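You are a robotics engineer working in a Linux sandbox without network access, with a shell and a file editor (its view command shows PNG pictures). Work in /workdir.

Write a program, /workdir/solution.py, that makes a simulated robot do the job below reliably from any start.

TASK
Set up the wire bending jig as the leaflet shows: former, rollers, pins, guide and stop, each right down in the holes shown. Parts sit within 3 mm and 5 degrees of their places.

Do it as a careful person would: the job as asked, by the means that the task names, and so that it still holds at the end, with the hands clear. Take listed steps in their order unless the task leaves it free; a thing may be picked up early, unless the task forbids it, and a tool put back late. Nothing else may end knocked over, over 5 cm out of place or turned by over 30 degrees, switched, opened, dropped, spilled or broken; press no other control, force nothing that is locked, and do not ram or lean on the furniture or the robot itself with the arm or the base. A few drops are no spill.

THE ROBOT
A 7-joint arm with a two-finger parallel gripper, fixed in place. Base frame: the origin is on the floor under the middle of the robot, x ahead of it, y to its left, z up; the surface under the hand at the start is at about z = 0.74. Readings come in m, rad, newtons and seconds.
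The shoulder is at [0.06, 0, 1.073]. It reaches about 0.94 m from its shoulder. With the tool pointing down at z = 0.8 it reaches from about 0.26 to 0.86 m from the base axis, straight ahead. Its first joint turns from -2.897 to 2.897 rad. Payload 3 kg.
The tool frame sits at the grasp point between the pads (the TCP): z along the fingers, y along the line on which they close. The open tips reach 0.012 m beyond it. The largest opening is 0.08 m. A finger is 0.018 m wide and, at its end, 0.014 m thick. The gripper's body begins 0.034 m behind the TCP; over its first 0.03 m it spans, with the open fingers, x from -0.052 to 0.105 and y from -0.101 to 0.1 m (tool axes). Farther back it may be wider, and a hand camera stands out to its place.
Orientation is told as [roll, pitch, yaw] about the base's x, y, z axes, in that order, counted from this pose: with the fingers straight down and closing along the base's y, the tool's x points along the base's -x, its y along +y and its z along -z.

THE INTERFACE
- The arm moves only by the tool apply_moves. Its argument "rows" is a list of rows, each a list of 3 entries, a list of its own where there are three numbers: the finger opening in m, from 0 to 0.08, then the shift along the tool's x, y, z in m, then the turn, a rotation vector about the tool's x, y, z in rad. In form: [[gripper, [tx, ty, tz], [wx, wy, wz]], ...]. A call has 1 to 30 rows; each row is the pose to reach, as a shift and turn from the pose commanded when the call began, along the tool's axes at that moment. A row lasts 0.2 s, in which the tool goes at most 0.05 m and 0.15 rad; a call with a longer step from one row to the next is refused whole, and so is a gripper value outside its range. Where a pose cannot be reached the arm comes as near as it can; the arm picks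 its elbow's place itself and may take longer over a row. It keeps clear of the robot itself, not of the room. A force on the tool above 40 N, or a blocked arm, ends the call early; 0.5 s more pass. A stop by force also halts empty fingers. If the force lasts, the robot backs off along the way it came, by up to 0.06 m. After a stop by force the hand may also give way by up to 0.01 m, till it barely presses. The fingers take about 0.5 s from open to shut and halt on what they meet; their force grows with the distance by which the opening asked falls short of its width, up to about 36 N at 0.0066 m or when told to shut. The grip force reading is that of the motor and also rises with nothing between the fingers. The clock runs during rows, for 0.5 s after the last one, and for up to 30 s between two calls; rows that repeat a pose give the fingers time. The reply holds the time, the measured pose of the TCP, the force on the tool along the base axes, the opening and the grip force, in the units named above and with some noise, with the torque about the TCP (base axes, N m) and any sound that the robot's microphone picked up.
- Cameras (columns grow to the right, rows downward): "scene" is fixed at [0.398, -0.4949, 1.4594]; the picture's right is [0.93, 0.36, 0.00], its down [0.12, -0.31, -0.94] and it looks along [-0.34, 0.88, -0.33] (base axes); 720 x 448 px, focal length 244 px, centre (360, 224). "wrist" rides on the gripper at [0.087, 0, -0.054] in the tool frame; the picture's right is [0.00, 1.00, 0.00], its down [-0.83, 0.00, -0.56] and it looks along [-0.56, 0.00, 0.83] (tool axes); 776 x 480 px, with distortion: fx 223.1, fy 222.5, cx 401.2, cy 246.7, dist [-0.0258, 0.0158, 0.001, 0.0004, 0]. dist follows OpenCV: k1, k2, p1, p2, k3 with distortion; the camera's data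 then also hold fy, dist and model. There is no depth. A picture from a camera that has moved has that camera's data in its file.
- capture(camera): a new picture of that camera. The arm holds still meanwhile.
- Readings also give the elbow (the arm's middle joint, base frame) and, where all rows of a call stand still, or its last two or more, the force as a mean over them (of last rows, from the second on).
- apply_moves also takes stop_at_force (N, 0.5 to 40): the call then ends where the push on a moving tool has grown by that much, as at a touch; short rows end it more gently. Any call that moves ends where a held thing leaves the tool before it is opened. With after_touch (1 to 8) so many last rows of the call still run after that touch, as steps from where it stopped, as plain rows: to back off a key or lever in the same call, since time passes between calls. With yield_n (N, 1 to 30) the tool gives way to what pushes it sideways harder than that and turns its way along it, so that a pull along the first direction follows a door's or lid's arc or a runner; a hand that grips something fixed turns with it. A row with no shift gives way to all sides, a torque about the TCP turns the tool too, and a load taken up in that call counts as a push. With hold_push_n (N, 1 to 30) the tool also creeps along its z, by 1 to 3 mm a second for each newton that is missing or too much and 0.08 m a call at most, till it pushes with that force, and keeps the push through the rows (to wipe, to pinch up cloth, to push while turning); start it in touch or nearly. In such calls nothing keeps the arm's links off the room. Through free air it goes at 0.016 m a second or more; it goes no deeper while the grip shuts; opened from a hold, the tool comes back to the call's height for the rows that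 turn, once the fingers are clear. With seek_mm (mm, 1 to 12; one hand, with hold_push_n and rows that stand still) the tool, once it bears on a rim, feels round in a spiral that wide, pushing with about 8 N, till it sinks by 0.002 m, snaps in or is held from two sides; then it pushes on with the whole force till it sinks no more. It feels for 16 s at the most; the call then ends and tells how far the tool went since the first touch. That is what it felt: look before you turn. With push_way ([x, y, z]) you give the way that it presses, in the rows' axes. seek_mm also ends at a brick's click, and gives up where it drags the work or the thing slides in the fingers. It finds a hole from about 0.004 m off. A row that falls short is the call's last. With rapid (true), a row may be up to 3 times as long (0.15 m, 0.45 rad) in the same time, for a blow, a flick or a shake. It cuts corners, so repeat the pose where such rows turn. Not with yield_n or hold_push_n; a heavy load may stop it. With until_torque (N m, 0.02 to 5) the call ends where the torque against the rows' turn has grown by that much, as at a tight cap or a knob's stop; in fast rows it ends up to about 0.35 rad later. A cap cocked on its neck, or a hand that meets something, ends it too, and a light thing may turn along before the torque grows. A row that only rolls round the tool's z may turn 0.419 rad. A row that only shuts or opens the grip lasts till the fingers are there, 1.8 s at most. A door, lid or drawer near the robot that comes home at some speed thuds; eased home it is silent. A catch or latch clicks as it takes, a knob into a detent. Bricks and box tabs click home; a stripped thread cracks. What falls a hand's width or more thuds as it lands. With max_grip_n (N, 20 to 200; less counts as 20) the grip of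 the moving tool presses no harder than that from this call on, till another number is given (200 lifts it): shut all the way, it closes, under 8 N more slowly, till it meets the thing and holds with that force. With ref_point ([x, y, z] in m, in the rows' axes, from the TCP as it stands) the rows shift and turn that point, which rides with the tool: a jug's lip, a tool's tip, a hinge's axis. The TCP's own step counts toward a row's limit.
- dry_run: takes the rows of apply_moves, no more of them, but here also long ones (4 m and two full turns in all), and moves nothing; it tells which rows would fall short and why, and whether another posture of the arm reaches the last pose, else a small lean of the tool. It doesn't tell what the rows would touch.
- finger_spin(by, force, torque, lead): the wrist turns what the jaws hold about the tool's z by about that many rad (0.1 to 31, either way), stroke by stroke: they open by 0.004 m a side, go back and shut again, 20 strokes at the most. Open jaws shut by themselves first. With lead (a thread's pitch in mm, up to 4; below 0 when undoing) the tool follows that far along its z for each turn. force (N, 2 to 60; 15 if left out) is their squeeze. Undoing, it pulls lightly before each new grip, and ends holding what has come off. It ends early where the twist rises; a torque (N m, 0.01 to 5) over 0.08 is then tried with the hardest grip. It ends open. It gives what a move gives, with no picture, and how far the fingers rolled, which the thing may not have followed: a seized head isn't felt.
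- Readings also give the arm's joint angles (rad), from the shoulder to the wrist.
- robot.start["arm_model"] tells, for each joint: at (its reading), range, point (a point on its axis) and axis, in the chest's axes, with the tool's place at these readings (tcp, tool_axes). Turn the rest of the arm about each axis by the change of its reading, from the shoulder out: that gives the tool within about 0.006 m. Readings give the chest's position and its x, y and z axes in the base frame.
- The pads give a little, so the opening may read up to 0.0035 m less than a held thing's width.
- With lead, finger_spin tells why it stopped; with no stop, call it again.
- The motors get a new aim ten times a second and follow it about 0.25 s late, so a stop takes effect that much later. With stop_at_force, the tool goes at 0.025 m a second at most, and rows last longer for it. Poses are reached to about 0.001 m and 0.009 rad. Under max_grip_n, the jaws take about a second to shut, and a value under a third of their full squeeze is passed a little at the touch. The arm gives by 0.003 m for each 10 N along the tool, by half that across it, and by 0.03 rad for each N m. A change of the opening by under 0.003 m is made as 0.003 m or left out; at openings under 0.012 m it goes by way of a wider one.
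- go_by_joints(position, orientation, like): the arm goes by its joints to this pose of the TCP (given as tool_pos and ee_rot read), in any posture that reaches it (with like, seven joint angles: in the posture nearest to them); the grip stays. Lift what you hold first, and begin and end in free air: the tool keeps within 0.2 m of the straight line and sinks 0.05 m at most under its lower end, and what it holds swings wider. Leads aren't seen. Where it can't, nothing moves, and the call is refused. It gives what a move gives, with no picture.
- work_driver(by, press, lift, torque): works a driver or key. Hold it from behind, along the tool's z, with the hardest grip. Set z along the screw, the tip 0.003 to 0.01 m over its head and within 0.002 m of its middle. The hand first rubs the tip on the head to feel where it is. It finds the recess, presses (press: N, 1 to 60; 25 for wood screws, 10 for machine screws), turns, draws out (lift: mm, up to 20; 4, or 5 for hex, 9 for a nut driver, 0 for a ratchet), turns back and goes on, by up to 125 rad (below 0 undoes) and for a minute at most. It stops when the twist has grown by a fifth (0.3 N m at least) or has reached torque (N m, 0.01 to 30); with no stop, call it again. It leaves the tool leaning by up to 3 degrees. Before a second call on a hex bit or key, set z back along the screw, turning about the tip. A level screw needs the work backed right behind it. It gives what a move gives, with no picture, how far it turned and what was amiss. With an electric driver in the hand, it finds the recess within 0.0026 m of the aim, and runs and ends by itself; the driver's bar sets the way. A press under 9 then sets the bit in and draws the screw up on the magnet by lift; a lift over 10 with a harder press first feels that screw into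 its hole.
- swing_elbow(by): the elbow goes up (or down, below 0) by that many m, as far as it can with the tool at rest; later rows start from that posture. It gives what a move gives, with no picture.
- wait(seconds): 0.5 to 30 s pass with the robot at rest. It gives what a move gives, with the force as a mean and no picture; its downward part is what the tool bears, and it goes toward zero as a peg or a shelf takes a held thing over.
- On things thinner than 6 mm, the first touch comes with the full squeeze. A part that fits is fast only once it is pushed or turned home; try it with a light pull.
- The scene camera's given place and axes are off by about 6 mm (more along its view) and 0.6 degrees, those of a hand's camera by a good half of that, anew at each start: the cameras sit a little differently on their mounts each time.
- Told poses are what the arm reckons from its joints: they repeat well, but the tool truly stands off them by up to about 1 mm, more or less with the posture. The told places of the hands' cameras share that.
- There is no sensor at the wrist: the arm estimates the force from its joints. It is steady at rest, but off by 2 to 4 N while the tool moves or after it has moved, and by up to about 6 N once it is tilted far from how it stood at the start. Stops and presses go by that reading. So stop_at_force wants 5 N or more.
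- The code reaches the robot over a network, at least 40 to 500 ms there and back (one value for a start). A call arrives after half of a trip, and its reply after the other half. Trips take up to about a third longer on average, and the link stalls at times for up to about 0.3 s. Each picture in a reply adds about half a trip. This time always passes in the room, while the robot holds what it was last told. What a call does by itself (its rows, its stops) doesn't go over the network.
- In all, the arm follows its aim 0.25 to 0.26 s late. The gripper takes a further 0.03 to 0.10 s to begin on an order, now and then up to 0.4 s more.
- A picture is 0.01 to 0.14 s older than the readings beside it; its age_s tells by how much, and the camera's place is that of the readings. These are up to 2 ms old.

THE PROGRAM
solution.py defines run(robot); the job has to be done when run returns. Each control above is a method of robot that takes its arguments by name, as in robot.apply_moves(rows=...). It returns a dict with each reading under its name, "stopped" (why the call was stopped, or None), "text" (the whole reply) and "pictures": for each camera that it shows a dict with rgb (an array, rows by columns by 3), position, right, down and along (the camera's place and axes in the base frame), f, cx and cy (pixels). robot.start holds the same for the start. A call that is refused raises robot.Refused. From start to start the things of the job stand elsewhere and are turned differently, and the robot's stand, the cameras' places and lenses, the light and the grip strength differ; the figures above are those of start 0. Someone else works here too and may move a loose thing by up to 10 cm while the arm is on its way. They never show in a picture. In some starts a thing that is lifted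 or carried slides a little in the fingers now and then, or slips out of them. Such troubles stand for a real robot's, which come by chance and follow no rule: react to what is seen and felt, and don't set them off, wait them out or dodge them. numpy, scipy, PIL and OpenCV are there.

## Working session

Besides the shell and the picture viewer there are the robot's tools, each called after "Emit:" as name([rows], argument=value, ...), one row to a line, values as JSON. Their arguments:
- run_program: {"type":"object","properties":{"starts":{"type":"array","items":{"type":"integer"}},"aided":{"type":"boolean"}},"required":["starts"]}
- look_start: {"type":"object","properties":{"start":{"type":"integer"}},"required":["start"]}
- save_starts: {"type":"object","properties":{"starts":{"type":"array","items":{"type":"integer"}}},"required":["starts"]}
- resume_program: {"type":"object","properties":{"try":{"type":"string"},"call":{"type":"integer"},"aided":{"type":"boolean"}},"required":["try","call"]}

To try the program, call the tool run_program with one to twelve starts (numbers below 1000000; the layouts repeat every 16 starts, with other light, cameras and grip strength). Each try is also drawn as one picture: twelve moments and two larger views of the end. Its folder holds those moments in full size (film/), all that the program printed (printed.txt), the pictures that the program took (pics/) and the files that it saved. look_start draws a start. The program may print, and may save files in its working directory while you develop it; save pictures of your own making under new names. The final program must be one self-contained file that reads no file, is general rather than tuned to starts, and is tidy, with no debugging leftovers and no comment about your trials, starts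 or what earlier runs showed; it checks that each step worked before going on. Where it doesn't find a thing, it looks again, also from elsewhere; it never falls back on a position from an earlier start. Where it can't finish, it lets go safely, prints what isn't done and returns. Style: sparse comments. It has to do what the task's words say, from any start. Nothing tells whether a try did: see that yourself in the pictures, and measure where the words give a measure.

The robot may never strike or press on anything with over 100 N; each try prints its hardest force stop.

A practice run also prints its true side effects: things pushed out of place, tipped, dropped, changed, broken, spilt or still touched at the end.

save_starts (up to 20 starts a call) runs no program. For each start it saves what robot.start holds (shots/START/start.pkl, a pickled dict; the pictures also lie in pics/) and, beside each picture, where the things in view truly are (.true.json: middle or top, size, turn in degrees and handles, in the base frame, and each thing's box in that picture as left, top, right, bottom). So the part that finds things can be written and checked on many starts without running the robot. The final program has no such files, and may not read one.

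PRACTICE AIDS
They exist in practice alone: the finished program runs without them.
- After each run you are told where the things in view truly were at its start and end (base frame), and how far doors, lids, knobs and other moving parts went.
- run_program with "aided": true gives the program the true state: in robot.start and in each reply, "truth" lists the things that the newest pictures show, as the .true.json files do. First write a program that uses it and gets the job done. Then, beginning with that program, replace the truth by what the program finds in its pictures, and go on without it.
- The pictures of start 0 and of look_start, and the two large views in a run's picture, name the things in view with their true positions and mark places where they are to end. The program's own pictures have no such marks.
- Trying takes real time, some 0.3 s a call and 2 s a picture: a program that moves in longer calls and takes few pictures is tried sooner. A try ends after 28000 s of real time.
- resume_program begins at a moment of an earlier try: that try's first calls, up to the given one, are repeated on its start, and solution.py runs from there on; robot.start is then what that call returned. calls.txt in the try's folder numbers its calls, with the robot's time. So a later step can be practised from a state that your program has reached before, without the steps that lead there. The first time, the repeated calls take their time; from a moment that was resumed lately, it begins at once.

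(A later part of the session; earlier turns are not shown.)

```bash
cd /workdir && cat dev/src/50_scene.py dev/src/60_arm.py
```

```text
# ---------------------------------------------------------------- the bench and what stands on it

RACK_SIZE = np.array([210, 90, 18]) * MM
TRAY_HEIGHT = 27 * MM
LEAFLET_LEAN = math.radians(30)
LEAFLET_LENGTH = 0.31
LEAFLET_WIDTH = 0.42
CELL = 3 * MM
WORK_AREA = [0.24, -0.9], [1.08, 0.9]


def shares(views, points, blockers=()):
    """For each material, the share of the views of a point that show it there, and how many views those are."""
    flat = points.reshape(-1, 3)
    counts = np.zeros((len(MATERIALS), len(flat)), np.float32)
    for view in views:
        eye = view.frame[:3, 3]
        steep = np.flatnonzero(np.hypot(*(flat - eye)[:, :2].T) < 2.5 * (eye[2] - flat[:, 2]))
        for box in blockers:
            steep = steep[~box.cuts(eye, flat[steep])]
        counts[view.lookup(view.labels, view.project(flat[steep])), steep] += 1
    counts = counts.reshape((-1,) + points.shape[:-1])
    seen = counts[1:].sum(0)
    return dict(zip(MATERIALS, counts / np.maximum(seen, 1))), seen


def patches(mask, least_area, opening=0):
    mask = cv2.morphologyEx(mask.astype(np.uint8), cv2.MORPH_OPEN, disc(opening))
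    count, labels, stats, _ = cv2.connectedComponentsWithStats(mask)
    return [labels == k for k in range(1, count) if stats[k, cv2.CC_STAT_AREA] * CELL ** 2 >= least_area]


def box_round(points, bottom, top, grow=0.0):
    middle, size, degrees = cv2.minAreaRect((points[:, :2] / MM).astype(np.float32))
    half = np.array(size) * MM / 2 + grow
    return box_between([*-half, bottom], [*half, top], pose(rot_z(math.radians(degrees)), [*np.array(middle) * MM, 0]))


def leaflets_on(grid, patch, level):
    """The slabs that leaflets fill, from the straight edges on which they stand toward the robot."""
    columns = np.flatnonzero(patch.any(0))
    edge = grid[patch.argmax(0)[columns], columns]
    while len(edge) * CELL > 0.1:
        pairs = edge[np.random.default_rng(0).integers(len(edge), size=(600, 2))]
        normals = unit(np.cross(pairs[:, 0] - pairs[:, 1], UP))
        near = np.abs(np.einsum("nij,nj->ni", edge - pairs[:, :1], normals)) < 1.5 * CELL
        near &= np.abs(edge[:, 1] - pairs[:, :, 1].mean(1, keepdims=True)) < LEAFLET_WIDTH / 2 + 5 * CELL
        near &= np.abs(normals[:, :1]) > 0.8
        foot = edge[near[near.sum(1).argmax()]]
        if len(foot) * CELL < 0.1:
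            return
        slope, offset = np.polyfit(foot[:, 1], foot[:, 0], 1)
        frame = pose(rot_z(-math.atan(slope)), [offset - CELL / 2, 0, level])
        along = moved(inverse(frame), foot)[:, 1]
        unseen = np.clip(LEAFLET_WIDTH - np.ptp(along), CELL, 8 * CELL)
        yield box_between([0, along.min() - unseen, 0], [0.17, along.max() + unseen, LEAFLET_LENGTH],
                          frame @ pose(rot_y(LEAFLET_LEAN)))
        edge = edge[(edge[:, 1] < foot[:, 1].min()) | (edge[:, 1] > foot[:, 1].max())]


class Scene:
    """What stands on the bench besides the parts, as boxes."""

    def __init__(self, plate, views):
        self.plate, self.views, self.level = plate, views, plate[2, 3] - PLATE_THICKNESS
        self.bench = box_between([0, -2, self.level - 0.5], [2, 2, self.level])
        self.grid = level_grid(*WORK_AREA, CELL, self.level + 3 * MM)
        self.share, seen = shares(views, self.grid)
        self.bare = (self.share["bench"] > 0.6) & (seen >= 2)
        self.covered = (self.share["bench"] < 0.15) & (seen >= 2)
        far = self.grid[np.flatnonzero(self.bare.sum(1) > 10).max(), 0, 0]
        self.wall = box_between([far, -2, 0], [far + 1, 2, 2])
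        self.blocks = [box_mm([-126, -76, -21], [126, 76, 0], 0, plate)] + self.racks()
        self.trays = [box_round(self.grid[patch], self.level, self.level + TRAY_HEIGHT, CELL)
                      for patch in patches(self.covered & (self.share["red"] > 0.8), 0.008, 9)]
        self.covered &= ~self.blocks[0].lies_under(self.grid, 25 * MM)
        self.leaflets = [slab for patch in patches(self.covered & (self.share["paper"] > 0.4), 0.008, 1)
                         for slab in leaflets_on(self.grid, patch, self.level)]
        self.blockers = self.blocks + self.leaflets
        for box in self.blockers + self.trays + [self.wall]:
            self.covered &= ~box.holds(self.grid, 12 * MM)
        self.things = []

    def racks(self):
        """Rack-sized boxes laid over the wooden patches so that they cover no bench."""
        tops = level_grid(*WORK_AREA, CELL, self.level + RACK_SIZE[2])
        share, seen = shares(self.views, tops)
        worth = np.where(seen >= 3, share["wood"] - 5 * share["bench"], 0).astype(np.float32)
        face = level_grid(-RACK_SIZE / 2 + CELL / 2, RACK_SIZE / 2, CELL, 0).reshape(-1, 3)
        searches = [((0, math.pi / 2), level_grid([-0.07, -0.006], [0.071, 0.007], CELL, 0)),
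                    (np.linspace(-0.04, 0.04, 9), level_grid([-0.003, -0.003], [0.0035, 0.0035], MM, 0))]

        def score(frame):
            return sample(worth, (moved(frame, face) - tops[0, 0])[:, 1::-1] / CELL).mean()

        found = []
        for patch in sorted(patches(worth > 0.5, 0.004, 2), key=np.sum, reverse=True):
            frame = box_round(tops[patch], self.level, self.level + RACK_SIZE[2]).frame
            for turns, slides in searches:
                frame = max((frame @ pose(rot_z(turn)) @ pose(None, slide)
                             for turn in turns for slide in slides.reshape(-1, 3)), key=score)
            if score(frame) > 0.4:
                found.append(Box(frame, RACK_SIZE / 2 + [MM, MM, 0]))
                worth[found[-1].lies_under(tops)] = -5
        return found

    def find_things(self, parts):
        """Boxes over all other footprints, as high as the views show no bare bench through them."""
        left = self.covered.copy()
        for part in parts:
            away = np.linalg.norm(self.grid - part.centre, axis=-1) - part.kind.radius
            left &= (away > 15 * MM) & ((away > 70 * MM) | (self.share[part.kind.colour] < 0.2))
        heights = np.arange(0, 0.25, 5 * MM)
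        open_bench = [cv2.erode((view.labels == MATERIALS.index("bench")).astype(np.uint8), disc(5))
                      for view in self.views]
        self.things = []
        for patch in patches(cv2.morphologyEx(left.astype(np.uint8), cv2.MORPH_CLOSE, disc(2)), 4e-4, 2):
            foot = self.grid[patch]
            if np.ptp(foot, axis=0).max() < 0.4:
                columns = foot[::max(1, len(foot) // 200), None] + heights[:, None] * UP
                through = sum(view.lookup(mask, view.project(columns)) for view, mask in zip(self.views, open_bench))
                height = np.percentile((np.cumsum(through > 0, 1) == 0).sum(1), 95) * 5 * MM
                self.things.append(box_round(foot, self.level, self.level + 1.5 * height + 15 * MM, 2 * CELL))

    def floor(self, points):
        heights = np.full(points.shape[:-1], self.level)
        for box in self.blocks:
            heights[box.lies_under(points)] = box.top
        return heights


class Part:
    def __init__(self, kind, T):
        self.kind, self.T = kind, T

    @property
    def centre(self):
        return moved(self.T, self.kind.middle)

    @property
    def boxes(self):
        return [box.placed(self.T) for box in self.kind.boxes]


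def sightings(scene, views, kinds):
    """For each kind, the places where the views agree on its colour."""
    step = 4 * MM
    grid = level_grid(*WORK_AREA, step, scene.level)
    points = grid[:, :, None] + np.arange(6, 60, 8)[:, None] * MM * UP
    probe, _ = shares(views, points[::2, ::2, 1::2])
    tinted = (np.max([probe[kind.colour] for kind in kinds], (0, 3)) > 0.25).astype(np.uint8)
    tinted = cv2.dilate(cv2.resize(tinted, grid.shape[1::-1], interpolation=cv2.INTER_NEAREST), disc(3))
    points = points[tinted > 0].reshape(-1, 3)
    for box in scene.blockers:
        points = points[~box.holds(points, 3 * MM)]
    share, seen = shares(views, points, scene.blockers)
    empty = share["bench"] + share["wood"] + share["paper"]
    for kind in kinds:
        good = (share[kind.colour] > 0.5) & (empty < 0.25) & (share[kind.colour] * seen > 1.9)
        for tray in scene.trays if kind is STOP else []:
            good &= ~tray.lies_under(points, 8 * MM)
        spots, weights = points[good], share[kind.colour][good] ** 4
        while len(spots):
            tree = cKDTree(spots)
            some = spots[::1 + len(spots) // 300]
            middle = some[np.argmax([weights[group].sum() for group in tree.query_ball_point(some, kind.radius)])]
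            for _ in range(3):
                group = tree.query_ball_point(middle, kind.radius + step)
                middle = np.average(spots[group], 0, weights[group])
            if (spots[group, 2] - scene.floor(spots[group])).min() < 24 * MM:
                yield kind, middle
            rest = np.linalg.norm(spots - middle, axis=1) > kind.radius + 2 * step
            spots, weights = spots[rest], weights[rest]


def stands_alone(kind, centre, views):
    """Whether the colour ends round that place, as it does not on a larger thing."""
    ring = np.column_stack([circle(1.3 * kind.radius + 3 * MM), np.zeros(32)])
    return np.mean([view.lookup(view.colour(kind.colour), view.project(centre + ring @ view.frame[:3, :3].T))
                    for view in views]) < 0.25 * 255


def find_parts(scene, views, kinds, least_fit):
    """All that may be a part, the likeliest first."""
    found = []
    for kind, centre in sightings(scene, views, kinds):
        near = best_views(views, centre, scene.blockers)
        if len(near) >= 2 and stands_alone(kind, centre, near):
            T, fit = locate(kind, centre, near, scene.blockers, scene, count=4)
            dbg('   sight', kind.name, centre, 'fit %.2f' % fit)  #D
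            if fit > least_fit:
                found.append((fit, Part(kind, T)))
    parts = []
    for _, part in sorted(found, key=lambda entry: -entry[0]):
        if all(np.linalg.norm(part.centre - other.centre) > (part.kind.radius if other.kind is part.kind else 10 * MM)
               for other in parts):
            parts.append(part)
    return parts


def best_views(views, point, blockers, count=4):
    """Near views of that point from sides that differ."""
    around = point + 12 * MM * np.vstack([np.eye(3), -np.eye(3)])
    left = [view for view in views if view.shows(around).all() and unhidden(view, around, blockers).mean() > 0.6]
    chosen = []
    while left and len(chosen) < count:
        def worth(view):
            way = view.frame[:3, 3] - point
            novelty = min([np.linalg.norm(unit(way) - unit(other.frame[:3, 3] - point)) for other in chosen] + [0.6])
            return (novelty + 0.05) / np.linalg.norm(way) ** 1.5
        chosen.append(max(left, key=worth))
        left.remove(chosen[-1])
    return chosen


# ---------------------------------------------------------------- the arm

WIDEST = 0.08
FELL_SHORT = "the arm fell short"
JOINT_SPARE = np.array([0.1] * 6 + [0.4])
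STRAIGHT_ELBOW = 0.5
FOREARM = ([box_mm([-52, -58, -30], [52, 125, 30], 8, pose(rot_y(k * math.pi / 3))) for k in range(3)]
           + [box_mm([-57, -33, -380], [57, 33, 0], 8, pose(rot_z(k * math.pi / 3))) for k in range(3)]
           + [box_mm([-45, 0, -200], [45, 120, 0], 8)])


class Chain:
    """The arm's kinematics, for many postures at once."""

    def __init__(self, start):
        model = start["arm_model"]
        chest = pose(np.array(start["chest axes"], float).T, start["chest position"])
        self.at, self.points = np.array(model["at"], float), moved(chest, model["point"])
        self.axes = unit(np.array(model["axis"], float) @ chest[:3, :3].T)
        self.low, self.high = np.array(model["range"], float).T
        self.tool = chest @ pose(Rotation.from_matrix(np.array(model["tool_axes"]).T).as_matrix(), model["tcp"])

    def forward(self, joints):
        """The tool's poses and each joint's point and axis."""
        T = np.tile(np.eye(4), (len(joints), 1, 1))
        points, axes = [], []
        for point, axis, angles in zip(self.points, self.axes, (joints - self.at).T):
            points.append(T[:, :3, :3] @ point + T[:, :3, 3])
            axes.append(T[:, :3, :3] @ axis)
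            step = np.tile(np.eye(4), (len(joints), 1, 1))
            step[:, :3, :3] = rot(angles[:, None] * axis)
            step[:, :3, 3] = point - step[:, :3, :3] @ point
            T = T @ step
        return T @ self.tool, np.stack(points, 1), np.stack(axes, 1)

    def solve(self, targets, seed=None, rounds=40):
        """Postures with the elbow up that reach the poses, and whether they do."""
        targets = np.reshape(targets, (-1, 4, 4))
        joints = np.zeros((len(targets), 7)) + ([0, 0.5, 0, 1.8, 0, 0.85, 0] if seed is None else seed)
        if seed is None:
            joints[:, 0] = np.arctan2(targets[:, 1, 3], targets[:, 0, 3])
            rest = Rotation.from_matrix(self.forward(joints)[0][:, :3, :3].transpose(0, 2, 1) @ targets[:, :3, :3])
            middle = (self.low[6] + self.high[6]) / 2
            twist = 2 * np.arctan2(*rest.as_quat()[:, 2:].T)
            joints[:, 6] = (twist - middle + math.pi) % (2 * math.pi) - math.pi + middle
        low, high = self.low + JOINT_SPARE, self.high - JOINT_SPARE
        low[3] = STRAIGHT_ELBOW
        for _ in range(rounds):
            joints = np.clip(joints, low, high)
            tools, points, axes = self.forward(joints)
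            miss = np.hstack([targets[:, :3, 3] - tools[:, :3, 3],
                              0.3 * rotvec(targets[:, :3, :3] @ tools[:, :3, :3].transpose(0, 2, 1))])
            reached = np.linalg.norm(miss, axis=1) < 0.5 * MM
            if reached.all():
                break
            pull = np.concatenate([np.cross(axes, tools[:, None, :3, 3] - points), 0.3 * axes], -1)
            drift = (pull @ miss[..., None])[..., 0]
            pull *= ~((joints <= low) & (drift < 0) | (joints >= high) & (drift > 0))[..., None]
            damping = (2e-5 + 0.3 * (miss ** 2).sum(1))[:, None, None] * np.eye(6)
            joints = joints + (pull @ np.linalg.solve(pull.transpose(0, 2, 1) @ pull + damping, miss[..., None]))[..., 0]
        return np.clip(joints, low, high), reached & (np.abs(joints[:, 2]) < 1.5)

    def wrists(self, joints):
        """Frames at the sixth joint, with z along the forearm and y along that joint's axis."""
        _, points, axes = self.forward(joints)
        frames = np.tile(np.eye(4), (len(joints), 1, 1))
        frames[:, :3] = np.stack([np.cross(axes[:, 5], axes[:, 4]), axes[:, 5], axes[:, 4], points[:, 5]], -1)
        return frames


def tool_of(reading):
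    return pose(Rotation.from_euler("xyz", reading["ee_rot"]).as_matrix() @ TOOL_DOWN, reading["tool_pos"])


def line(A, B, step=30 * MM, turn=0.11):
    """The poses after A on the straight way to B."""
    distance, angle = apart(A, B)
    count = max(1, math.ceil(max(distance / step, angle / turn)))
    return [between(A, B, k / count) for k in range(1, count + 1)]


def thinned(start, poses, step):
    """Leaves out the poses that rows of that length can skip."""
    kept = [start]
    for here, after in zip(poses, poses[1:]):
        if np.greater(apart(kept[-1], after), (step, 0.13)).any():
            kept.append(here)
    return kept[1:] + poses[-1:]


class Arm:
    """Moves the arm and keeps track of the pose that it was last told."""

    def __init__(self, robot):
        self.robot, self.chain = robot, Chain(robot.start)
        self.reading = robot.start
        self.aim, self.opening = self.tool, float(np.clip(self.width, 0, WIDEST))
        self.mount = Mount(inverse(self.tool) @ camera_frame(robot.start["pictures"]["wrist"]))

    @property
    def tool(self):
        return tool_of(self.reading)

    @property
    def width(self):
        return self.reading["grip_width"]

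    @property
    def joints(self):
        return np.array(self.reading["joint angles"], float)

    def rows(self, poses):
        steps = [inverse(self.aim) @ T for T in poses]
        return [[self.opening, step[:3, 3].tolist(), rotvec(step[:3, :3]).tolist()] for step in steps]

    def follow(self, poses, opening=None, **options):
        """Goes through the poses and comes to rest. Gives the reason if the arm stopped on the way, else None."""
        if opening is not None:
            self.opening = float(min(opening, WIDEST))
        for first in range(0, len(poses), 29):
            batch = list(poses[first:first + 29])
            self.reading = self.robot.apply_moves(rows=self.rows(batch + batch[-1:]), **options)
            self.aim = batch[-1]
            if not self.reading["stopped"] and self.lags(2.5 * MM, 0.02):
                dbg('   lag', apart(self.aim, self.tool), self.joints, self.reading['text'][:200].replace('\n', ' '))  #D
                self.reading = self.robot.wait(seconds=1.0)
            reason = self.reading["stopped"] or (FELL_SHORT if self.lags(6 * MM, 0.06) else None)
            if reason or self.lags(2.5 * MM, 0.02):
                dbg('   off', apart(self.aim, self.tool), reason and reason[:40])  #D
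                self.aim = self.tool
            if reason:
                return reason
        return None

    def lags(self, distance, angle):
        return np.greater(apart(self.aim, self.tool), (distance, angle)).any()

    def go(self, T, step=30 * MM, **options):
        return self.follow(line(self.aim, T, step), **options)

    def shift(self, by, step=10 * MM, **options):
        return self.go(shifted(self.aim, by), step, **options)

    def trim(self, T):
        """Makes up for what the tool lags behind its aim, so that it stands at T."""
        tool = self.tool
        lag = rot(0.5 * rotvec(self.aim[:3, :3] @ tool[:3, :3].T))
        return self.go(pose(lag @ T[:3, :3], T[:3, 3] + self.aim[:3, 3] - tool[:3, 3]), 5 * MM)

    def grip(self, opening):
        return self.follow([self.aim] * 3, opening)

    def raise_elbow(self):
        """The elbow drifts sideways as the tool moves, and the plans count on its being up."""
        if abs(self.joints[2]) > 0.35:
            self.reading = self.robot.swing_elbow(by=0.3)

    def untangle(self, T):
        """Goes to T by the joints, into the posture that the plans count on."""
        angles = Rotation.from_matrix(T[:3, :3] @ TOOL_DOWN).as_euler("xyz")
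        self.reading = self.robot.go_by_joints(position=T[:3, 3].tolist(), orientation=angles.tolist(),
                                               like=self.chain.solve(T)[0][0].tolist())
        self.aim = self.tool

    def look(self):
        return View(self.robot.capture(camera="wrist")["pictures"]["wrist"], self.mount, self.width)
```

```bash
cd /workdir && cat dev/src/70_plan.py; cat dev/rp.py dev/debug.py dev/build.sh dev/ed.py
```

```text
# ---------------------------------------------------------------- planning grips and ways

BACK_OFF = 40 * MM
PAD_MIDDLE = 3 * MM
PICK_PLAY = 12 * MM
RELEASE_PLAY = 8 * MM
REGRIP_COST = 1.2

# Where the pads take a part (mm, degrees): x, height, the height they must stay above, turn (None if round), width.
# Those with no such floor are for a part that lies with its pegs up.
Handle = collections.namedtuple("Handle", "x height floor turn width cost")
BLOCK_HANDLES = [Handle(0, 18, 0, 0, 19.2, 0), Handle(0, 18, 0, 90, 43.4, 0.05), Handle(0, 25, 0, 90, 43.4, 0.2),
                 Handle(12.5, 18, 0, 0, 19.2, 0.4), Handle(-12.5, 18, 0, 0, 19.2, 0.4),
                 Handle(0, 10, None, 90, 43.4, 0.3), Handle(0, 10, None, 0, 19.2, 0.3)]
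HANDLES = {FORMER: [Handle(0, 24, 12.6, None, 21.6, 0), Handle(5, 8, 0, 0, 64.6, 0.5), Handle(-4.3, 8, 0, 90, 52.3, 0.8),
                    Handle(5, 5, None, 0, 64.6, 0.5), Handle(-4.3, 5, None, 90, 52.3, 0.8)],
           ROLLER: [Handle(0, 10, 0, None, 30.6, 0), Handle(0, 25, 14.4, None, 15.7, 0.1), Handle(0, 7, None, None, 30.6, 0.3)],
           PIN: [Handle(0, 17, 0, None, 14.6, 0), Handle(0, 25, 0, None, 14.6, 0.1), Handle(0, 10, None, None, 14.6, 0.3)],
           GUIDE: BLOCK_HANDLES, STOP: BLOCK_HANDLES}
SEAT = box_mm([-300, -300, -200], [300, 300, -0.5], 0)

# How a part may be left on the bench when it cannot go into holes at once, the best first: degrees about its x and y.
BLOCK_RESTS = [(0, 0), (90, 0), (0, 90), (70, 0), (110, 0), (0, 105)]
RESTS = {FORMER: [(0, 0), (25, 0), (-25, 0), (55, 0), (-55, 0), (0, 90), (90, 0), (-90, 0)],
         ROLLER: [(0, 0), (0, 90), (0, 110)], PIN: [(0, 0), (0, 90), (0, 65), (0, 115)],
         GUIDE: BLOCK_RESTS, STOP: BLOCK_RESTS}


def backed(tools, distance):
    return tools @ pose(None, [0, 0, -distance])


def hand_boxes(opening):
    return finger_boxes(min(opening, WIDEST)) + HAND_BODY


@functools.lru_cache(None)
def grips_of(kind):
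    """Poses of the tool in the part's frame, their handles and their costs."""
    frames, handles, costs = [], [], []
    for handle in HANDLES[kind]:
        some = []
        turns = range(0, 360, 15) if handle.turn is None else (handle.turn, handle.turn + 180)
        pitches = range(100, 261, 10) if handle.floor is None else range(-90, 91, 5)
        for turn, pitch in itertools.product(np.radians(turns if kind is FORMER else turns[:1]), np.radians(pitches)):
            side = math.sin(pitch)
            corner = 9 * (abs(math.cos(pitch)) + abs(side))
            height = handle.height if handle.floor is None else max(handle.height, handle.floor + 2.5 + corner)
            middle = pose(rot_z(turn), [handle.x * MM, 0, height * MM])
            for overhang, extra in ((corner, 0), (7.5, 0.15), (5, 0.35))[:3 if abs(side) > 0.3 else 1]:
                pads = pose(rot_y(pitch) @ TOOL_DOWN, [np.sign(side) * (corner - overhang) * MM, 0, 0])
                some.append((middle @ backed(pads, PAD_MIDDLE), handle.cost + extra))
        room = slack([frame for frame, _ in some], hand_boxes((handle.width + 10) * MM), kind.boxes)
        for frame, cost in itertools.compress(some, room > 0):
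            frames.append(frame)
            handles.append(handle)
            costs.append(cost)
    return np.array(frames), handles, np.array(costs)


def squared(hold, handle):
    """The part's pose in the tool after the shutting fingers have turned and centred it."""
    closing = hold[1, :3]
    normal = unit(closing * [1, 1, 0]) if handle.turn is None else rot_z(math.radians(handle.turn))[:, 1]
    turn = hold[:3, :3] @ turn_onto(normal * np.sign(normal @ closing), closing)
    pads = moved(inverse(hold), PAD_MIDDLE * UP)
    middle = pads - normal * (normal @ (pads - [handle.x * MM, 0, 0]))
    return pose(turn, moved(hold, middle) * [1, 0, 1] - turn @ middle)


def twisted(kind, T, pick, twist):
    """The pick with the tool turned by twist, or None if the fingers would not then shut well on the part."""
    tool, handle = pick.tool @ pose(twist), pick.handle
    x, y, z = moved(inverse(tool) @ T, kind.skin).T
    y = y[(np.abs(x) < 10 * MM) & (z < 13 * MM)]
    if not len(y) or np.ptp(y) > min((handle.width + 20) * MM, WIDEST - PICK_PLAY):
        return None
    tool = tool @ pose(None, [0, (y.min() + y.max()) / 2, 0])
    hold = squared(inverse(tool) @ T, handle)
    askew = apart(hold, inverse(tool) @ T)[1]
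    pads = moved(inverse(hold), PAD_MIDDLE * UP) / MM
    cost = handle.cost + 4 * askew ** 2 + 0.006 * ((abs(pads[0]) - abs(handle.x)) ** 2 + pads[1] ** 2)
    return Pick(cost, tool, 2 * round((np.ptp(y) + PICK_PLAY) / 2, 3), hold, handle) if askew < 0.5 else None


def viewpoint(camera, target, distance, yaw, pitch, up):
    """The tool's pose that puts the target that far from the camera, up rad above the picture's middle."""
    turn = rot_z(yaw) @ rot_y(pitch) @ TOOL_DOWN
    return pose(turn, target - turn @ (camera[:3, 3] + distance * rot_y(up) @ camera[:3, 2]))


def lean_cost(ups):
    """ups are the upward direction in the axes of each tool pose."""
    lean, slope = np.arccos(np.clip(-ups[..., 2], -1, 1)), np.abs(ups[..., 1])
    return np.where((lean < 1.4) & (slope < 0.55), 0.5 * lean ** 2 + 0.1 * lean + 2 * slope, np.inf)


# A way to take a part, and one to leave it: its pose then, and whether that is in holes.
Pick = collections.namedtuple("Pick", "cost tool opening hold handle")
Transfer = collections.namedtuple("Transfer", "cost pick goal seats")


class Planner:
    def __init__(self, chain, scene, others, chance):
        self.chain, self.scene, self.others, self.chance = chain, scene, others, chance
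        self.obstacles = ([scene.bench, scene.wall] + scene.blockers + scene.trays + scene.things
                          + [box for part in others for box in part.boxes])

    def postures(self, tools, seed=None, overlap=0.0):
        """The postures for the poses and what they cost: infinite where out of reach or not clear."""
        joints, reached = self.chain.solve(tools, seed)
        room = slack(self.chain.wrists(joints), FOREARM, self.obstacles)
        cost = (0.8 * ramp(joints[:, 3], 0.95, 0.5) + 0.3 * np.abs(joints[:, 2]) + 0.3 * (1 - room / AMPLE) ** 2
                + 0.03 * np.abs(joints[:, 6]))
        return joints, np.where(reached & (room >= -overlap), cost, np.inf)

    def rate(self, tools, openings, overlap=0.0):
        """What it costs to come to these poses and to leave them along the fingers."""
        cost = lean_cost(tools[:, 2])
        for opening in np.unique(openings):
            k = np.flatnonzero((openings == opening) & np.isfinite(cost))
            for distance, weight in ((0, 0.3), (BACK_OFF / 2, 0.3), (BACK_OFF, 0.1)):
                room = slack(backed(tools[k], distance), hand_boxes(opening), self.obstacles)
                cost[k] += np.where(room >= -overlap, weight * (1 - room / AMPLE) ** 2, np.inf)
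                k = k[room >= -overlap]
        k = np.flatnonzero(np.isfinite(cost))
        if len(k):
            joints, posture = self.postures(tools[k], overlap=overlap)
            cost[k] += posture
            for near in (backed(tools[k], BACK_OFF), pose(None, BACK_OFF * UP) @ tools[k]):
                cost[k[~self.chain.solve(near, joints, 12)[1]]] = np.inf
        return cost

    def cheapest(self, kind, places, picks, seats, extra=0.0, limit=np.inf):
        """The best transfer by one of the picks to one of the places, if there is one that costs less than limit."""
        if not (len(places) and picks):
            return None
        goals = np.array([kind.alike(place) for place in places]).reshape(-1, 4, 4)
        frames, costs = np.array([inverse(pick.hold) for pick in picks]), np.array([pick.cost + extra for pick in picks])
        openings = np.array([pick.handle.width * MM + RELEASE_PLAY for pick in picks])
        bounds = lean_cost(goals[:, 2, :3] @ frames[:, :3, :3]).T + costs
        order, best = np.argsort(bounds, axis=None)[:np.isfinite(bounds).sum()], None
        for first in range(0, len(order), 400):
            goal, grip = np.unravel_index(order[first:first + 400], bounds.shape)
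            if bounds[goal[0], grip[0]] >= limit:
                break
            rated = self.rate(goals[goal] @ frames[grip], openings[grip]) + costs[grip]
            k = rated.argmin()
            if rated[k] < limit:
                limit, best = rated[k], Transfer(rated[k], picks[grip[k]], goals[goal[k]], seats)
        return best

    def vacant(self, kind, goals, spare):
        boxes = [box for part in self.others for box in part.boxes] + self.scene.things + self.scene.leaflets
        return np.array(goals)[slack(goals, kind.boxes, boxes) > spare]

    def spare_holes(self, kind):
        """Free seats along the plate's rim, where a part can be stood up and taken anew."""
        goals = []
        for hole, turn in itertools.product(HOLES, range(0, 360, 360 if kind.symmetry == "round" else 90)):
            T = pose(rot_z(math.radians(turn)), hole) @ pose(None, -kind.pegs[0])
            pegs = moved(T, kind.pegs)
            on_plate = (np.abs(pegs[:, :2]) < [4.5 * PITCH, 2.5 * PITCH]).all()
            if on_plate and (np.abs(T[:2, 3]) > [3.2 * PITCH, 1.2 * PITCH]).any():
                goals.append(self.scene.plate @ T)
        return self.vacant(kind, goals, 3 * MM)

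    def spare_bench(self, kind, rest):
        """Poses on the open bench with the part tilted as rest."""
        grid = self.scene.grid
        free = self.scene.bare.copy()
        for part in self.others:
            free &= np.linalg.norm(grid - part.centre, axis=-1) > part.kind.radius
        room = np.minimum(ndimage.distance_transform_edt(np.pad(free, 1))[1:-1, 1:-1] * CELL, 0.11)
        worth = room - 0.2 * np.abs(np.hypot(grid[..., 0], grid[..., 1]) - 0.55)
        worth -= 0.05 * np.linalg.norm(grid - self.scene.plate[:3, 3] - [0, 0.15, 0], axis=-1)
        goals = []
        for _ in range(3):
            spot = grid.reshape(-1, 3)[worth.argmax()]
            worth[np.linalg.norm(grid - spot, axis=-1) < 0.1] = -1
            for turn in range(0, 360, 360 if kind.symmetry == "round" and rest[2, 2] > 0.99 else 30):
                R = rot_z(math.radians(turn)) @ rest
                place = spot - R @ kind.middle
                goals.append(pose(R, [*place[:2], self.scene.level - (kind.corners @ R.T)[:, 2].min()]))
        return self.vacant(kind, goals, 0.9 * AMPLE)

    def picks(self, kind, T):
        """The grips that lie square on the part and can be reached."""
        frames, handles, costs = grips_of(kind)
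        widths = np.array([handle.width for handle in handles]) * MM
        if kind.symmetry == "round":
            T = pose(rot_z(math.atan2(T[1, 2], T[0, 2])) @ rot_y(tilt_of(T)), T[:3, 3])
        poses = np.array(kind.alike(T))
        rated = np.full((len(poses), len(frames)), np.inf)
        openings = np.zeros_like(rated)
        for play, extra in ((PICK_PLAY, 0), (7 * MM, 0.6)):
            which, grip = np.nonzero(np.isinf(rated))
            openings[which, grip] = widths[grip] + play
            rated[which, grip] = self.rate(poses[which] @ frames[grip], openings[which, grip]) + costs[grip] + extra
        return [Pick(rated[which, k], poses[which] @ frames[k], openings[which, k], inverse(frames[k]), handles[k])
                for k, which in enumerate(rated.argmin(0)) if np.isfinite(rated[which, k])]

    def askew_picks(self, kind, T):
        """For a part in a tight place: grips that are twisted at random, and bred for the room that they leave."""
        pool = [Pick(cost, alike @ frame, 0, inverse(frame), handle)
                for alike in kind.alike(T) for frame, handle, cost in zip(*grips_of(kind))]
        for spread, overlap in ((0.25, 30 * MM), (0.15, 15 * MM), (0.08, 6 * MM), (0.04, 0)):
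            twists = rot(self.chance.normal(0, spread, (2500, 3)))
            brood = [twisted(kind, T, pool[self.chance.integers(len(pool))], twist) for twist in twists]
            brood = [pick for pick in brood if pick]
            rated = self.rate(np.array([pick.tool for pick in brood]), np.array([pick.opening for pick in brood]), overlap)
            brood = [pick._replace(cost=pick.cost + cost) for pick, cost in zip(brood, rated) if np.isfinite(cost)]
            sound = (pick for pick in sorted(brood, key=lambda pick: pick.cost)
                     if slack(inverse(T) @ pick.tool, hand_boxes(pick.opening), kind.boxes)[0] > 0
                     and slack(inverse(pick.hold), hand_boxes(pick.handle.width * MM + RELEASE_PLAY), kind.boxes + [SEAT])[0] > 0)
            pool = list(itertools.islice(sound, 40))
            if not pool:
                break
        return pool

    def stages(self, kind, seat):
        """Where a part may be left, the best first: further grips, whether in holes, and the places."""
        if seat is not None:
            yield 0, True, self.vacant(kind, [seat], -3 * MM)
            yield 1, True, self.spare_holes(kind)
        for k, rest in enumerate(RESTS[kind]):
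            yield 3.5 + 0.3 * k if k else 1.7, False, self.spare_bench(kind, rot(np.radians([*rest, 0])))

    def transfer(self, kind, picks, seat, regrip_cost=REGRIP_COST):
        """The best way to the seat, or to a place from which the part can be brought nearer to it; else None."""
        best, better = None, []
        for regrips, seats, places in self.stages(kind, seat):
            limit, left = best.cost if best else np.inf, places
            if regrips * regrip_cost + min([pick.cost for pick in picks] + [np.inf]) >= limit:
                break
            for _ in range(6):
                way = self.cheapest(kind, left, picks, seats, regrips * regrip_cost, limit)
                onward = self.picks(kind, way.goal) if way and better else []
                if not way or not better or any(self.cheapest(kind, aims, onward, True) for aims in better):
                    best = way or best
                    break
                left = [place for place in left if max(apart(kind.nearest_alike(place, way.goal), way.goal)) > MM]
            better.append(places)
        return best

    def viewpoints(self, point, camera, joints, count=3):
        """Clear poses from which the camera sees that point near by and from different sides."""
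        radial = math.atan2(point[1], point[0]) + self.chance.uniform(-0.17, 0.17)
        tools = np.array([viewpoint(camera, point, distance, radial + yaw, pitch, 0.15) for distance in (0.15, 0.2, 0.26)
                          for yaw in np.radians(np.arange(-120, 121, 20)) for pitch in (0.25, 0, -0.3, -0.6)])
        tools = tools[slack(tools, hand_boxes(WIDEST), self.obstacles) >= AMPLE]
        postures, cost = self.postures(tools)
        cost += lean_cost(tools[:, 2])
        eyes = (tools @ camera)[:, :3, 3]
        around = point + 12 * MM * np.vstack([np.eye(3), -np.eye(3)])
        hiding = [box for box in self.obstacles if not box.holds(point, 2 * MM)]
        seen = np.array([1 - np.any([box.cuts(eye, around) for box in hiding], 0).mean() for eye in eyes])
        worth = (seen + 0.1) / np.linalg.norm(eyes - point, axis=1) ** 1.5 / (1 + cost)
        ways, chosen = unit(eyes - point), []
        novelty = np.full(len(tools), 0.6)
        for _ in range(min(count, np.count_nonzero(worth))):
            chosen.append((worth * novelty).argmax())
            novelty = np.minimum(novelty, np.linalg.norm(ways - ways[chosen[-1]], axis=1))
        return tools[list(min(itertools.permutations(chosen),
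                              key=lambda order: np.abs(np.diff([joints, *postures[list(order)]], axis=0)).sum()))]

    def route(self, start, joints, goal, boxes):
        """Poses from start to goal along which the boxes on the tool, and the forearm, keep clear."""
        ends = np.array([joints, self.chain.solve(goal, rounds=80)[0][0]])
        need = min(0.7 * AMPLE, *slack([start, goal], boxes, self.obstacles)) - 0.5 * MM
        a, b = start[:3, 3], goal[:3, 3]
        ways = [([a, b], 0, 1)]
        for rise, retreat in itertools.product((0, 0.04, 0.09, 0.16, 0.24), (0, 0.06, 0.14, 0.24)):
            height = max(a[2], b[2]) + rise
            vias = [np.array([*(end[:2] - unit(end[:2]) * min(retreat, max(np.linalg.norm(end[:2]) - 0.45, 0))), height])
                    for end in (a, b)]
            ways.append(([a, *vias, b], 1, 2))
        best, most = None, -np.inf
        for corners, first, last in sorted(ways, key=lambda way: np.linalg.norm(np.diff(way[0], axis=0), axis=1).sum()):
            places, shares_turned = [a], [0.0]
            for k, (here, there) in enumerate(zip(corners, corners[1:])):
                turns = np.abs(ends[1] - ends[0]).max() + apart(start, goal)[1] if k == first else 0
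                steps = math.ceil(max(np.linalg.norm(there - here) / (15 * MM), turns / 0.09, 1))
                places += list(np.linspace(here, there, steps + 1)[1:])
                shares_turned += list(np.linspace(k > first, k >= first, steps + 1)[1:])
            share = np.array(shares_turned)[:, None]
            seeds = ends[0] + share * (ends[1] - ends[0])
            tools = self.chain.forward(seeds)[0]
            errors = [rotvec(T[:3, :3] @ tool[:3, :3].T) for T, tool in ((start, tools[0]), (goal, tools[-1]))]
            tools[:, :3, :3] = rot((1 - share) * errors[0] + share * errors[1]) @ tools[:, :3, :3]
            tools[:, :3, 3] = places
            room = slack(tools, boxes, self.obstacles).min()
            if room > most and np.isfinite(self.postures(tools[2:], seeds[2:])[1]).all():
                best, most = list(tools[1:]), room
                if room >= need:
                    break
        return best if most >= min(need, 0) else None
# replay helpers for a run folder
from data import *
import json,re,sol
class Run:
    def __init__(s,name):
        s.dir='runs/'+name; s.files=sorted(glob.glob(s.dir+'/pics/*_wrist.png'),key=lambda f:int(f.split('/')[-1].split('_')[0]))[1:]
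        s.times=[float(l.split()[1]) for l in open(s.dir+'/calls.txt') if 'capture' in l]
        sn=pickle.load(open(sorted(glob.glob(s.dir+'/snap_*.pkl'))[0],'rb')); m=sn['mount']
        s.mount=Mount(m['told']); s.mount.grey,s.mount.bench=m['grey'],m['bench']; s.mount.settle(m['error']); s.plate=sn['plate']
    def view(s,k,mount=None,opening=0.08):
        p=json.load(open(s.files[k][:-3]+'json')); p['rgb']=cv2.imread(s.files[k])[...,::-1]
        return View(p,mount or s.mount,opening)
    def between(s,a,b,**kw): return [s.view(k,**kw) for k,t in enumerate(s.times) if a<=t<=b]
    def snap(s,n):
        sn=pickle.load(open(glob.glob(s.dir+'/snap_%03d_*.pkl'%n)[0],'rb')); vs=[]
        for v in sn['views']:
            T=v['told']; p=dict(rgb=cv2.imdecode(v['png'],1),right=T[:3,0],down=T[:3,1],along=T[:3,2],position=T[:3,3],f=v['focal'][0],fy=v['focal'][1],cx=v['centre'][0],cy=v['centre'][1],dist=v['dist'])
            vs.append(View(p,s.mount,v['opening']))
        return [k for k in KINDS if k.name==sn['kind']][0],sn['T'],vs


np.set_printoptions(precision=3, suppress=True, linewidth=200)
import time
DEBUG = {'n': 0, 'file': None, 't0': time.time()}


def dbg(*args):
    job = DEBUG.get('job')
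    if job is None:
        return
    if DEBUG['file'] is None:
        DEBUG['file'] = open('debug.txt', 'w')
    print('%6.1f %4.0f %4.0f' % (job.arm.reading['t'], time.process_time(), time.time() - DEBUG['t0']), *args, file=DEBUG['file'], flush=True)


def snap(name, kind, T, views, S=3, half=64):
    if 'job' not in DEBUG:
        return
    ims = []
    for v in views:
        c = v.project(moved(T, kind.middle)); lo = np.rint(c - half).astype(int)
        im = cv2.warpAffine(v.rgb[..., ::-1], np.float32([[S, 0, -lo[0] * S], [0, S, -lo[1] * S]]), (2 * half * S, 2 * half * S), flags=cv2.INTER_CUBIC)
        im = (255 * (im / 255.) ** 0.7).astype(np.uint8)
        for piece, _, uv in outlines(kind, T, v):
            cv2.polylines(im, [np.rint((uv - lo) * S * 16).astype(np.int32)], True, (255, 255, 255) if piece.colour != 'steel' else (255, 255, 0), 1, cv2.LINE_AA, 4)
        cv2.putText(im, '%s %.0f' % (name, DEBUG['job'].arm.reading['t']), (4, 16), 0, 0.55, (0, 255, 255), 1)
        ims.append(im)
    DEBUG['n'] += 1
    cv2.imwrite('snap_%03d_%s.jpg' % (DEBUG['n'], name), np.hstack(ims))
    import pickle
    m = views[0].mount
    pickle.dump(dict(kind=kind.name, T=T, mount=dict(told=m.told, grey=m.grey, bench=m.bench, error=m.error), plate=DEBUG['job'].plate,
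                     views=[dict(png=cv2.imencode('.png', v.rgb)[1], told=v.told, opening=v.opening, focal=v.focal, centre=v.centre, dist=v.dist) for v in views]),
                open('snap_%03d_%s.pkl' % (DEBUG['n'], name), 'wb'))
#!/bin/bash
# build.sh: development build (with debug); build.sh final: the clean program; build.sh FILE...: with extra files
cd /workdir
cat dev/src/*.py dev/debug.py > dev/sol.py
if [ "$1" = final ]; then cat dev/src/*.py | grep -v '#D$' > solution.py
else cat dev/sol.py "$@" > solution.py; fi
def sub(p,*pairs):
    p='/workdir/dev/src/'+p; s=open(p).read()
    for a,b in zip(pairs[::2],pairs[1::2]):
        if isinstance(a,tuple): a=s[s.index(a[0]):s.index(a[1],s.index(a[0]))]
        assert s.count(a)==1,(p,a,s.count(a)); s=s.replace(a,b)
    open(p,'w').write(s)
```

```bash
cd /workdir && ls; ls dev; ls shots | head -40; cat dev/data.py; cat dev/u4.py dev/t24.py; cat dev/lg.sh
```

```text
dev
pics
runs
shots
solution.py
start0
v
base.py
build.sh
cache_16.pkl
cache_17.pkl
cache_18.pkl
cache_19.pkl
cache_20.pkl
cache_21.pkl
cache_22.pkl
cache_23.pkl
cache_24.pkl
cache_25.pkl
cache_26.pkl
cache_27.pkl
cache_28.pkl
cache_29.pkl
cache_30.pkl
cache_31.pkl
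cam0.py
data.py
debug.py
dims.py
ed.py
handgrid.py
lg.sh
mon.sh
mos.py
poses.pkl
r1.py
r2.py
r3.py
rp.py
run_collect.py
sn.py
sol.py
src
t1.py
t10.py
t11.py
t12.py
t13.py
t14.py
t15.py
t16.py
t17.py
t18.py
t19.py
t2.py
t20.py
t21.py
t22.py
t23.py
t24.py
t25.py
t26.py
t27.py
t28.py
t3.py
t4.py
t4.txt
t5.py
t6.py
t7.py
t8.py
t9.py
t_cal.py
u1.py
u2.py
u3.py
u4.py
u5.py
u6.py
x1.py
0
1
10
11
12
13
14
15
2
3
4
5
6
7
8
9
import sys,time,pickle,glob; sys.path.insert(0,'/workdir/dev')
from sol import *
np.set_printoptions(precision=4,suppress=True,linewidth=170)
def tool_of(o): return pose(Rotation.from_euler('xyz',o['ee_rot']).as_matrix()@TOOL_DOWN,o['tool_pos'])
import os
def load(s,cal=True):
    D=pickle.load(open(glob.glob(f'/workdir/runs/00[678]_start{s}/log.pkl')[0],'rb')); L=D['log']
    Ts=[inverse(tool_of(l['o']))@camera_frame(l['c']) for l in L]
    told=pose(Rotation.from_matrix([T[:3,:3] for T in Ts]).mean().as_matrix(),np.mean([T[:3,3] for T in Ts],0))
    m=Mount(told); D['mount']=m
    D['views']={}
    for l in L: D['views'].setdefault(l['tag'],[]).append(View(l['c'],m,0.08))
    f=f'/workdir/dev/cache_{s}.pkl'
    if cal:
        if os.path.exists(f): P,e=pickle.load(open(f,'rb')); m.settle(e)
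        else:
            P,n=find_plate(D['views']['cal'][0]); P=calibrate(D['views']['cal'],P,m,0.05); pickle.dump((P,m.error),open(f,'wb'))
        D['plate']=P; learn_colours(D['views']['cal'],P,m)
    return D

COL=dict(orange=(0,128,255),brass=(0,230,230),green=(0,200,0),blue=(255,80,0),red=(0,0,255),wood=(40,60,120),bench=(120,150,170),paper=(255,255,255))
def labelimg(v):
    o=np.zeros(v.rgb.shape,np.float32)
    for k,c in COL.items(): o+=v.colour(k)[...,None]/255*np.array(c)
    o[v.free==0]*=0.3
    return o.clip(0,255).astype(np.uint8)
def grid(ims,cols):
    ims=list(ims)
    h=max(i.shape[0] for i in ims); w=max(i.shape[1] for i in ims)
    ims=[cv2.copyMakeBorder(np.ascontiguousarray(i),0,h-i.shape[0],0,w-i.shape[1],0) for i in ims]
    while len(ims)%cols: ims.append(ims[0]*0)
    return np.vstack([np.hstack(ims[i:i+cols]) for i in range(0,len(ims),cols)])
KN={'bow former':FORMER,'brass roller':ROLLER,'bending pin':PIN,'wire guide':GUIDE,'stop block':STOP}
def overlay(kind,T,v,S=4,half=48,blockers=()):
    c=v.project(moved(T,kind.middle)); lo=np.rint(c-half).astype(int)
    M=np.float32([[S,0,-lo[0]*S],[0,S,-lo[1]*S]])
    im=cv2.warpAffine(v.rgb[...,::-1],M,(2*half*S,2*half*S),flags=cv2.INTER_CUBIC)
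    im=(255*(im/255.)**0.7).astype(np.uint8)
    for piece,_,uv in outlines(kind,T,v):
        cv2.polylines(im,[np.rint((uv-lo)*S*16).astype(np.int32)],True,(255,255,255) if piece.colour!='steel' else (255,255,0),1,cv2.LINE_AA,4)
    return im
def bbox_centre(kind,T): return moved(T,(kind.corners.min(0)+kind.corners.max(0))/2)
from rp import *
np.set_printoptions(precision=3)
def surveys(R):
    out=[]; cur=[]
    for k,t in enumerate(R.times):
        p=json.load(open(R.files[k][:-3]+'json'))
        if abs(p['position'][2]-1.054)<0.012 and abs(p['right'][1])>0.99 and t>20: cur.append(k)
        else: cur=[]
        if len(cur)==9: out.append(cur); cur=[]
    return out
if __name__=='__main__':
  for name in sys.argv[1:]:
    R=Run(name); tube=R.plate[:3,3]+[0.03,-0.1975,-0.01]; cone=R.plate[:3,3]+[-0.08,-0.1975,-0.01]
    for ks in surveys(R)[:2]:
        sc=Scene(R.plate,[R.view(k) for k in ks]); sc.find_things([])
        print(name,'%4.0f'%R.times[ks[0]],*['%s: '%n+' '.join('%s %s top %.0f'%(np.round((b.frame[:2,3]-c[:2])*1000),np.round(b.half[:2]*1000),1000*(b.top-sc.level)) for b in sc.things if b.lies_under(c,0.02)) for n,c in (('tube',tube),('cone',cone))],flush=True)
from data import *
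import sol
poses=pickle.load(open('dev/poses.pkl','rb'))
np.set_printoptions(precision=2)
def setup(s,name='stop block'):
    f=f'/tmp/scene_{s}.pkl'
    D=load(s); vs=D['views']['survey']+D['views']['cal']; sc=Scene(D['plate'],vs); ch=Chain(D['start'])
    parts=[Part(KN[t['name']],poses[s,j]) for j,t in enumerate(D['parts'])]; sc.find_things(parts)
    kind=KN[name]; p=[q for q in parts if q.kind is kind][0]
    for k in KINDS[:KINDS.index(kind)]:
        for q,pl in zip([q for q in parts if q.kind is k],k.places): q.T=D['plate']@pl
    return D,sc,ch,p,Planner(ch,sc,[q for q in parts if q is not p],np.random.default_rng(0))
if __name__=='__main__':
  for s in map(int,sys.argv[1:]):
    D,sc,ch,p,pl=setup(s); kind=p.kind; seat=D['plate']@kind.places[0]
    print('==',s,'seat',seat[:3,3],'leaflets',[(b.frame[:3,3],b.half) for b in sc.leaflets],'things',[(b.frame[:3,3],b.half) for b in sc.things])
    for src in (pl.picks,pl.askew_picks):
        P=src(kind,p.T); print(src.__name__,len(P))
        for q in sorted(P,key=lambda q:q.cost)[:4]:
            print('   c%.2f'%q.cost,q.handle.width,q.opening,'z',q.tool[:3,2],'q',ch.solve(q.tool)[0][0],'mid',moved(q.hold,kind.middle)*1000,'axis in tool',q.hold[:3,2])
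        if P:
            for g in kind.alike(seat):
                T=g@inverse(P[0].hold); print('     seat z',T[:3,2],'lean',lean_cost(T),'room',slack(T,hand_boxes(P[0].handle.width*MM+RELEASE_PLAY),pl.obstacles)*1000,pl.postures(T[None]))
            print('   spare holes',len(pl.spare_holes(kind)), 'transfers',[(w.cost,w.seats) for w in pl.transfers(kind,P,seat)[:2]])
#!/bin/bash
# lg.sh RUN FROM TO [grep -v pattern]
awk -v a=$2 -v b=$3 '$1>=a && $1<=b {$2="";$3=""; print}' runs/$1/debug.txt | grep -vE "elbow|trim|align${4:+|$4}" | sed -E 's/np.float64//g; s/array//g; s/stopped in row/row/; s/the commanded pose is now the measured one//; s/ +/ /g; s/\[ /[/g' | cut -c1-${W:-170}
```

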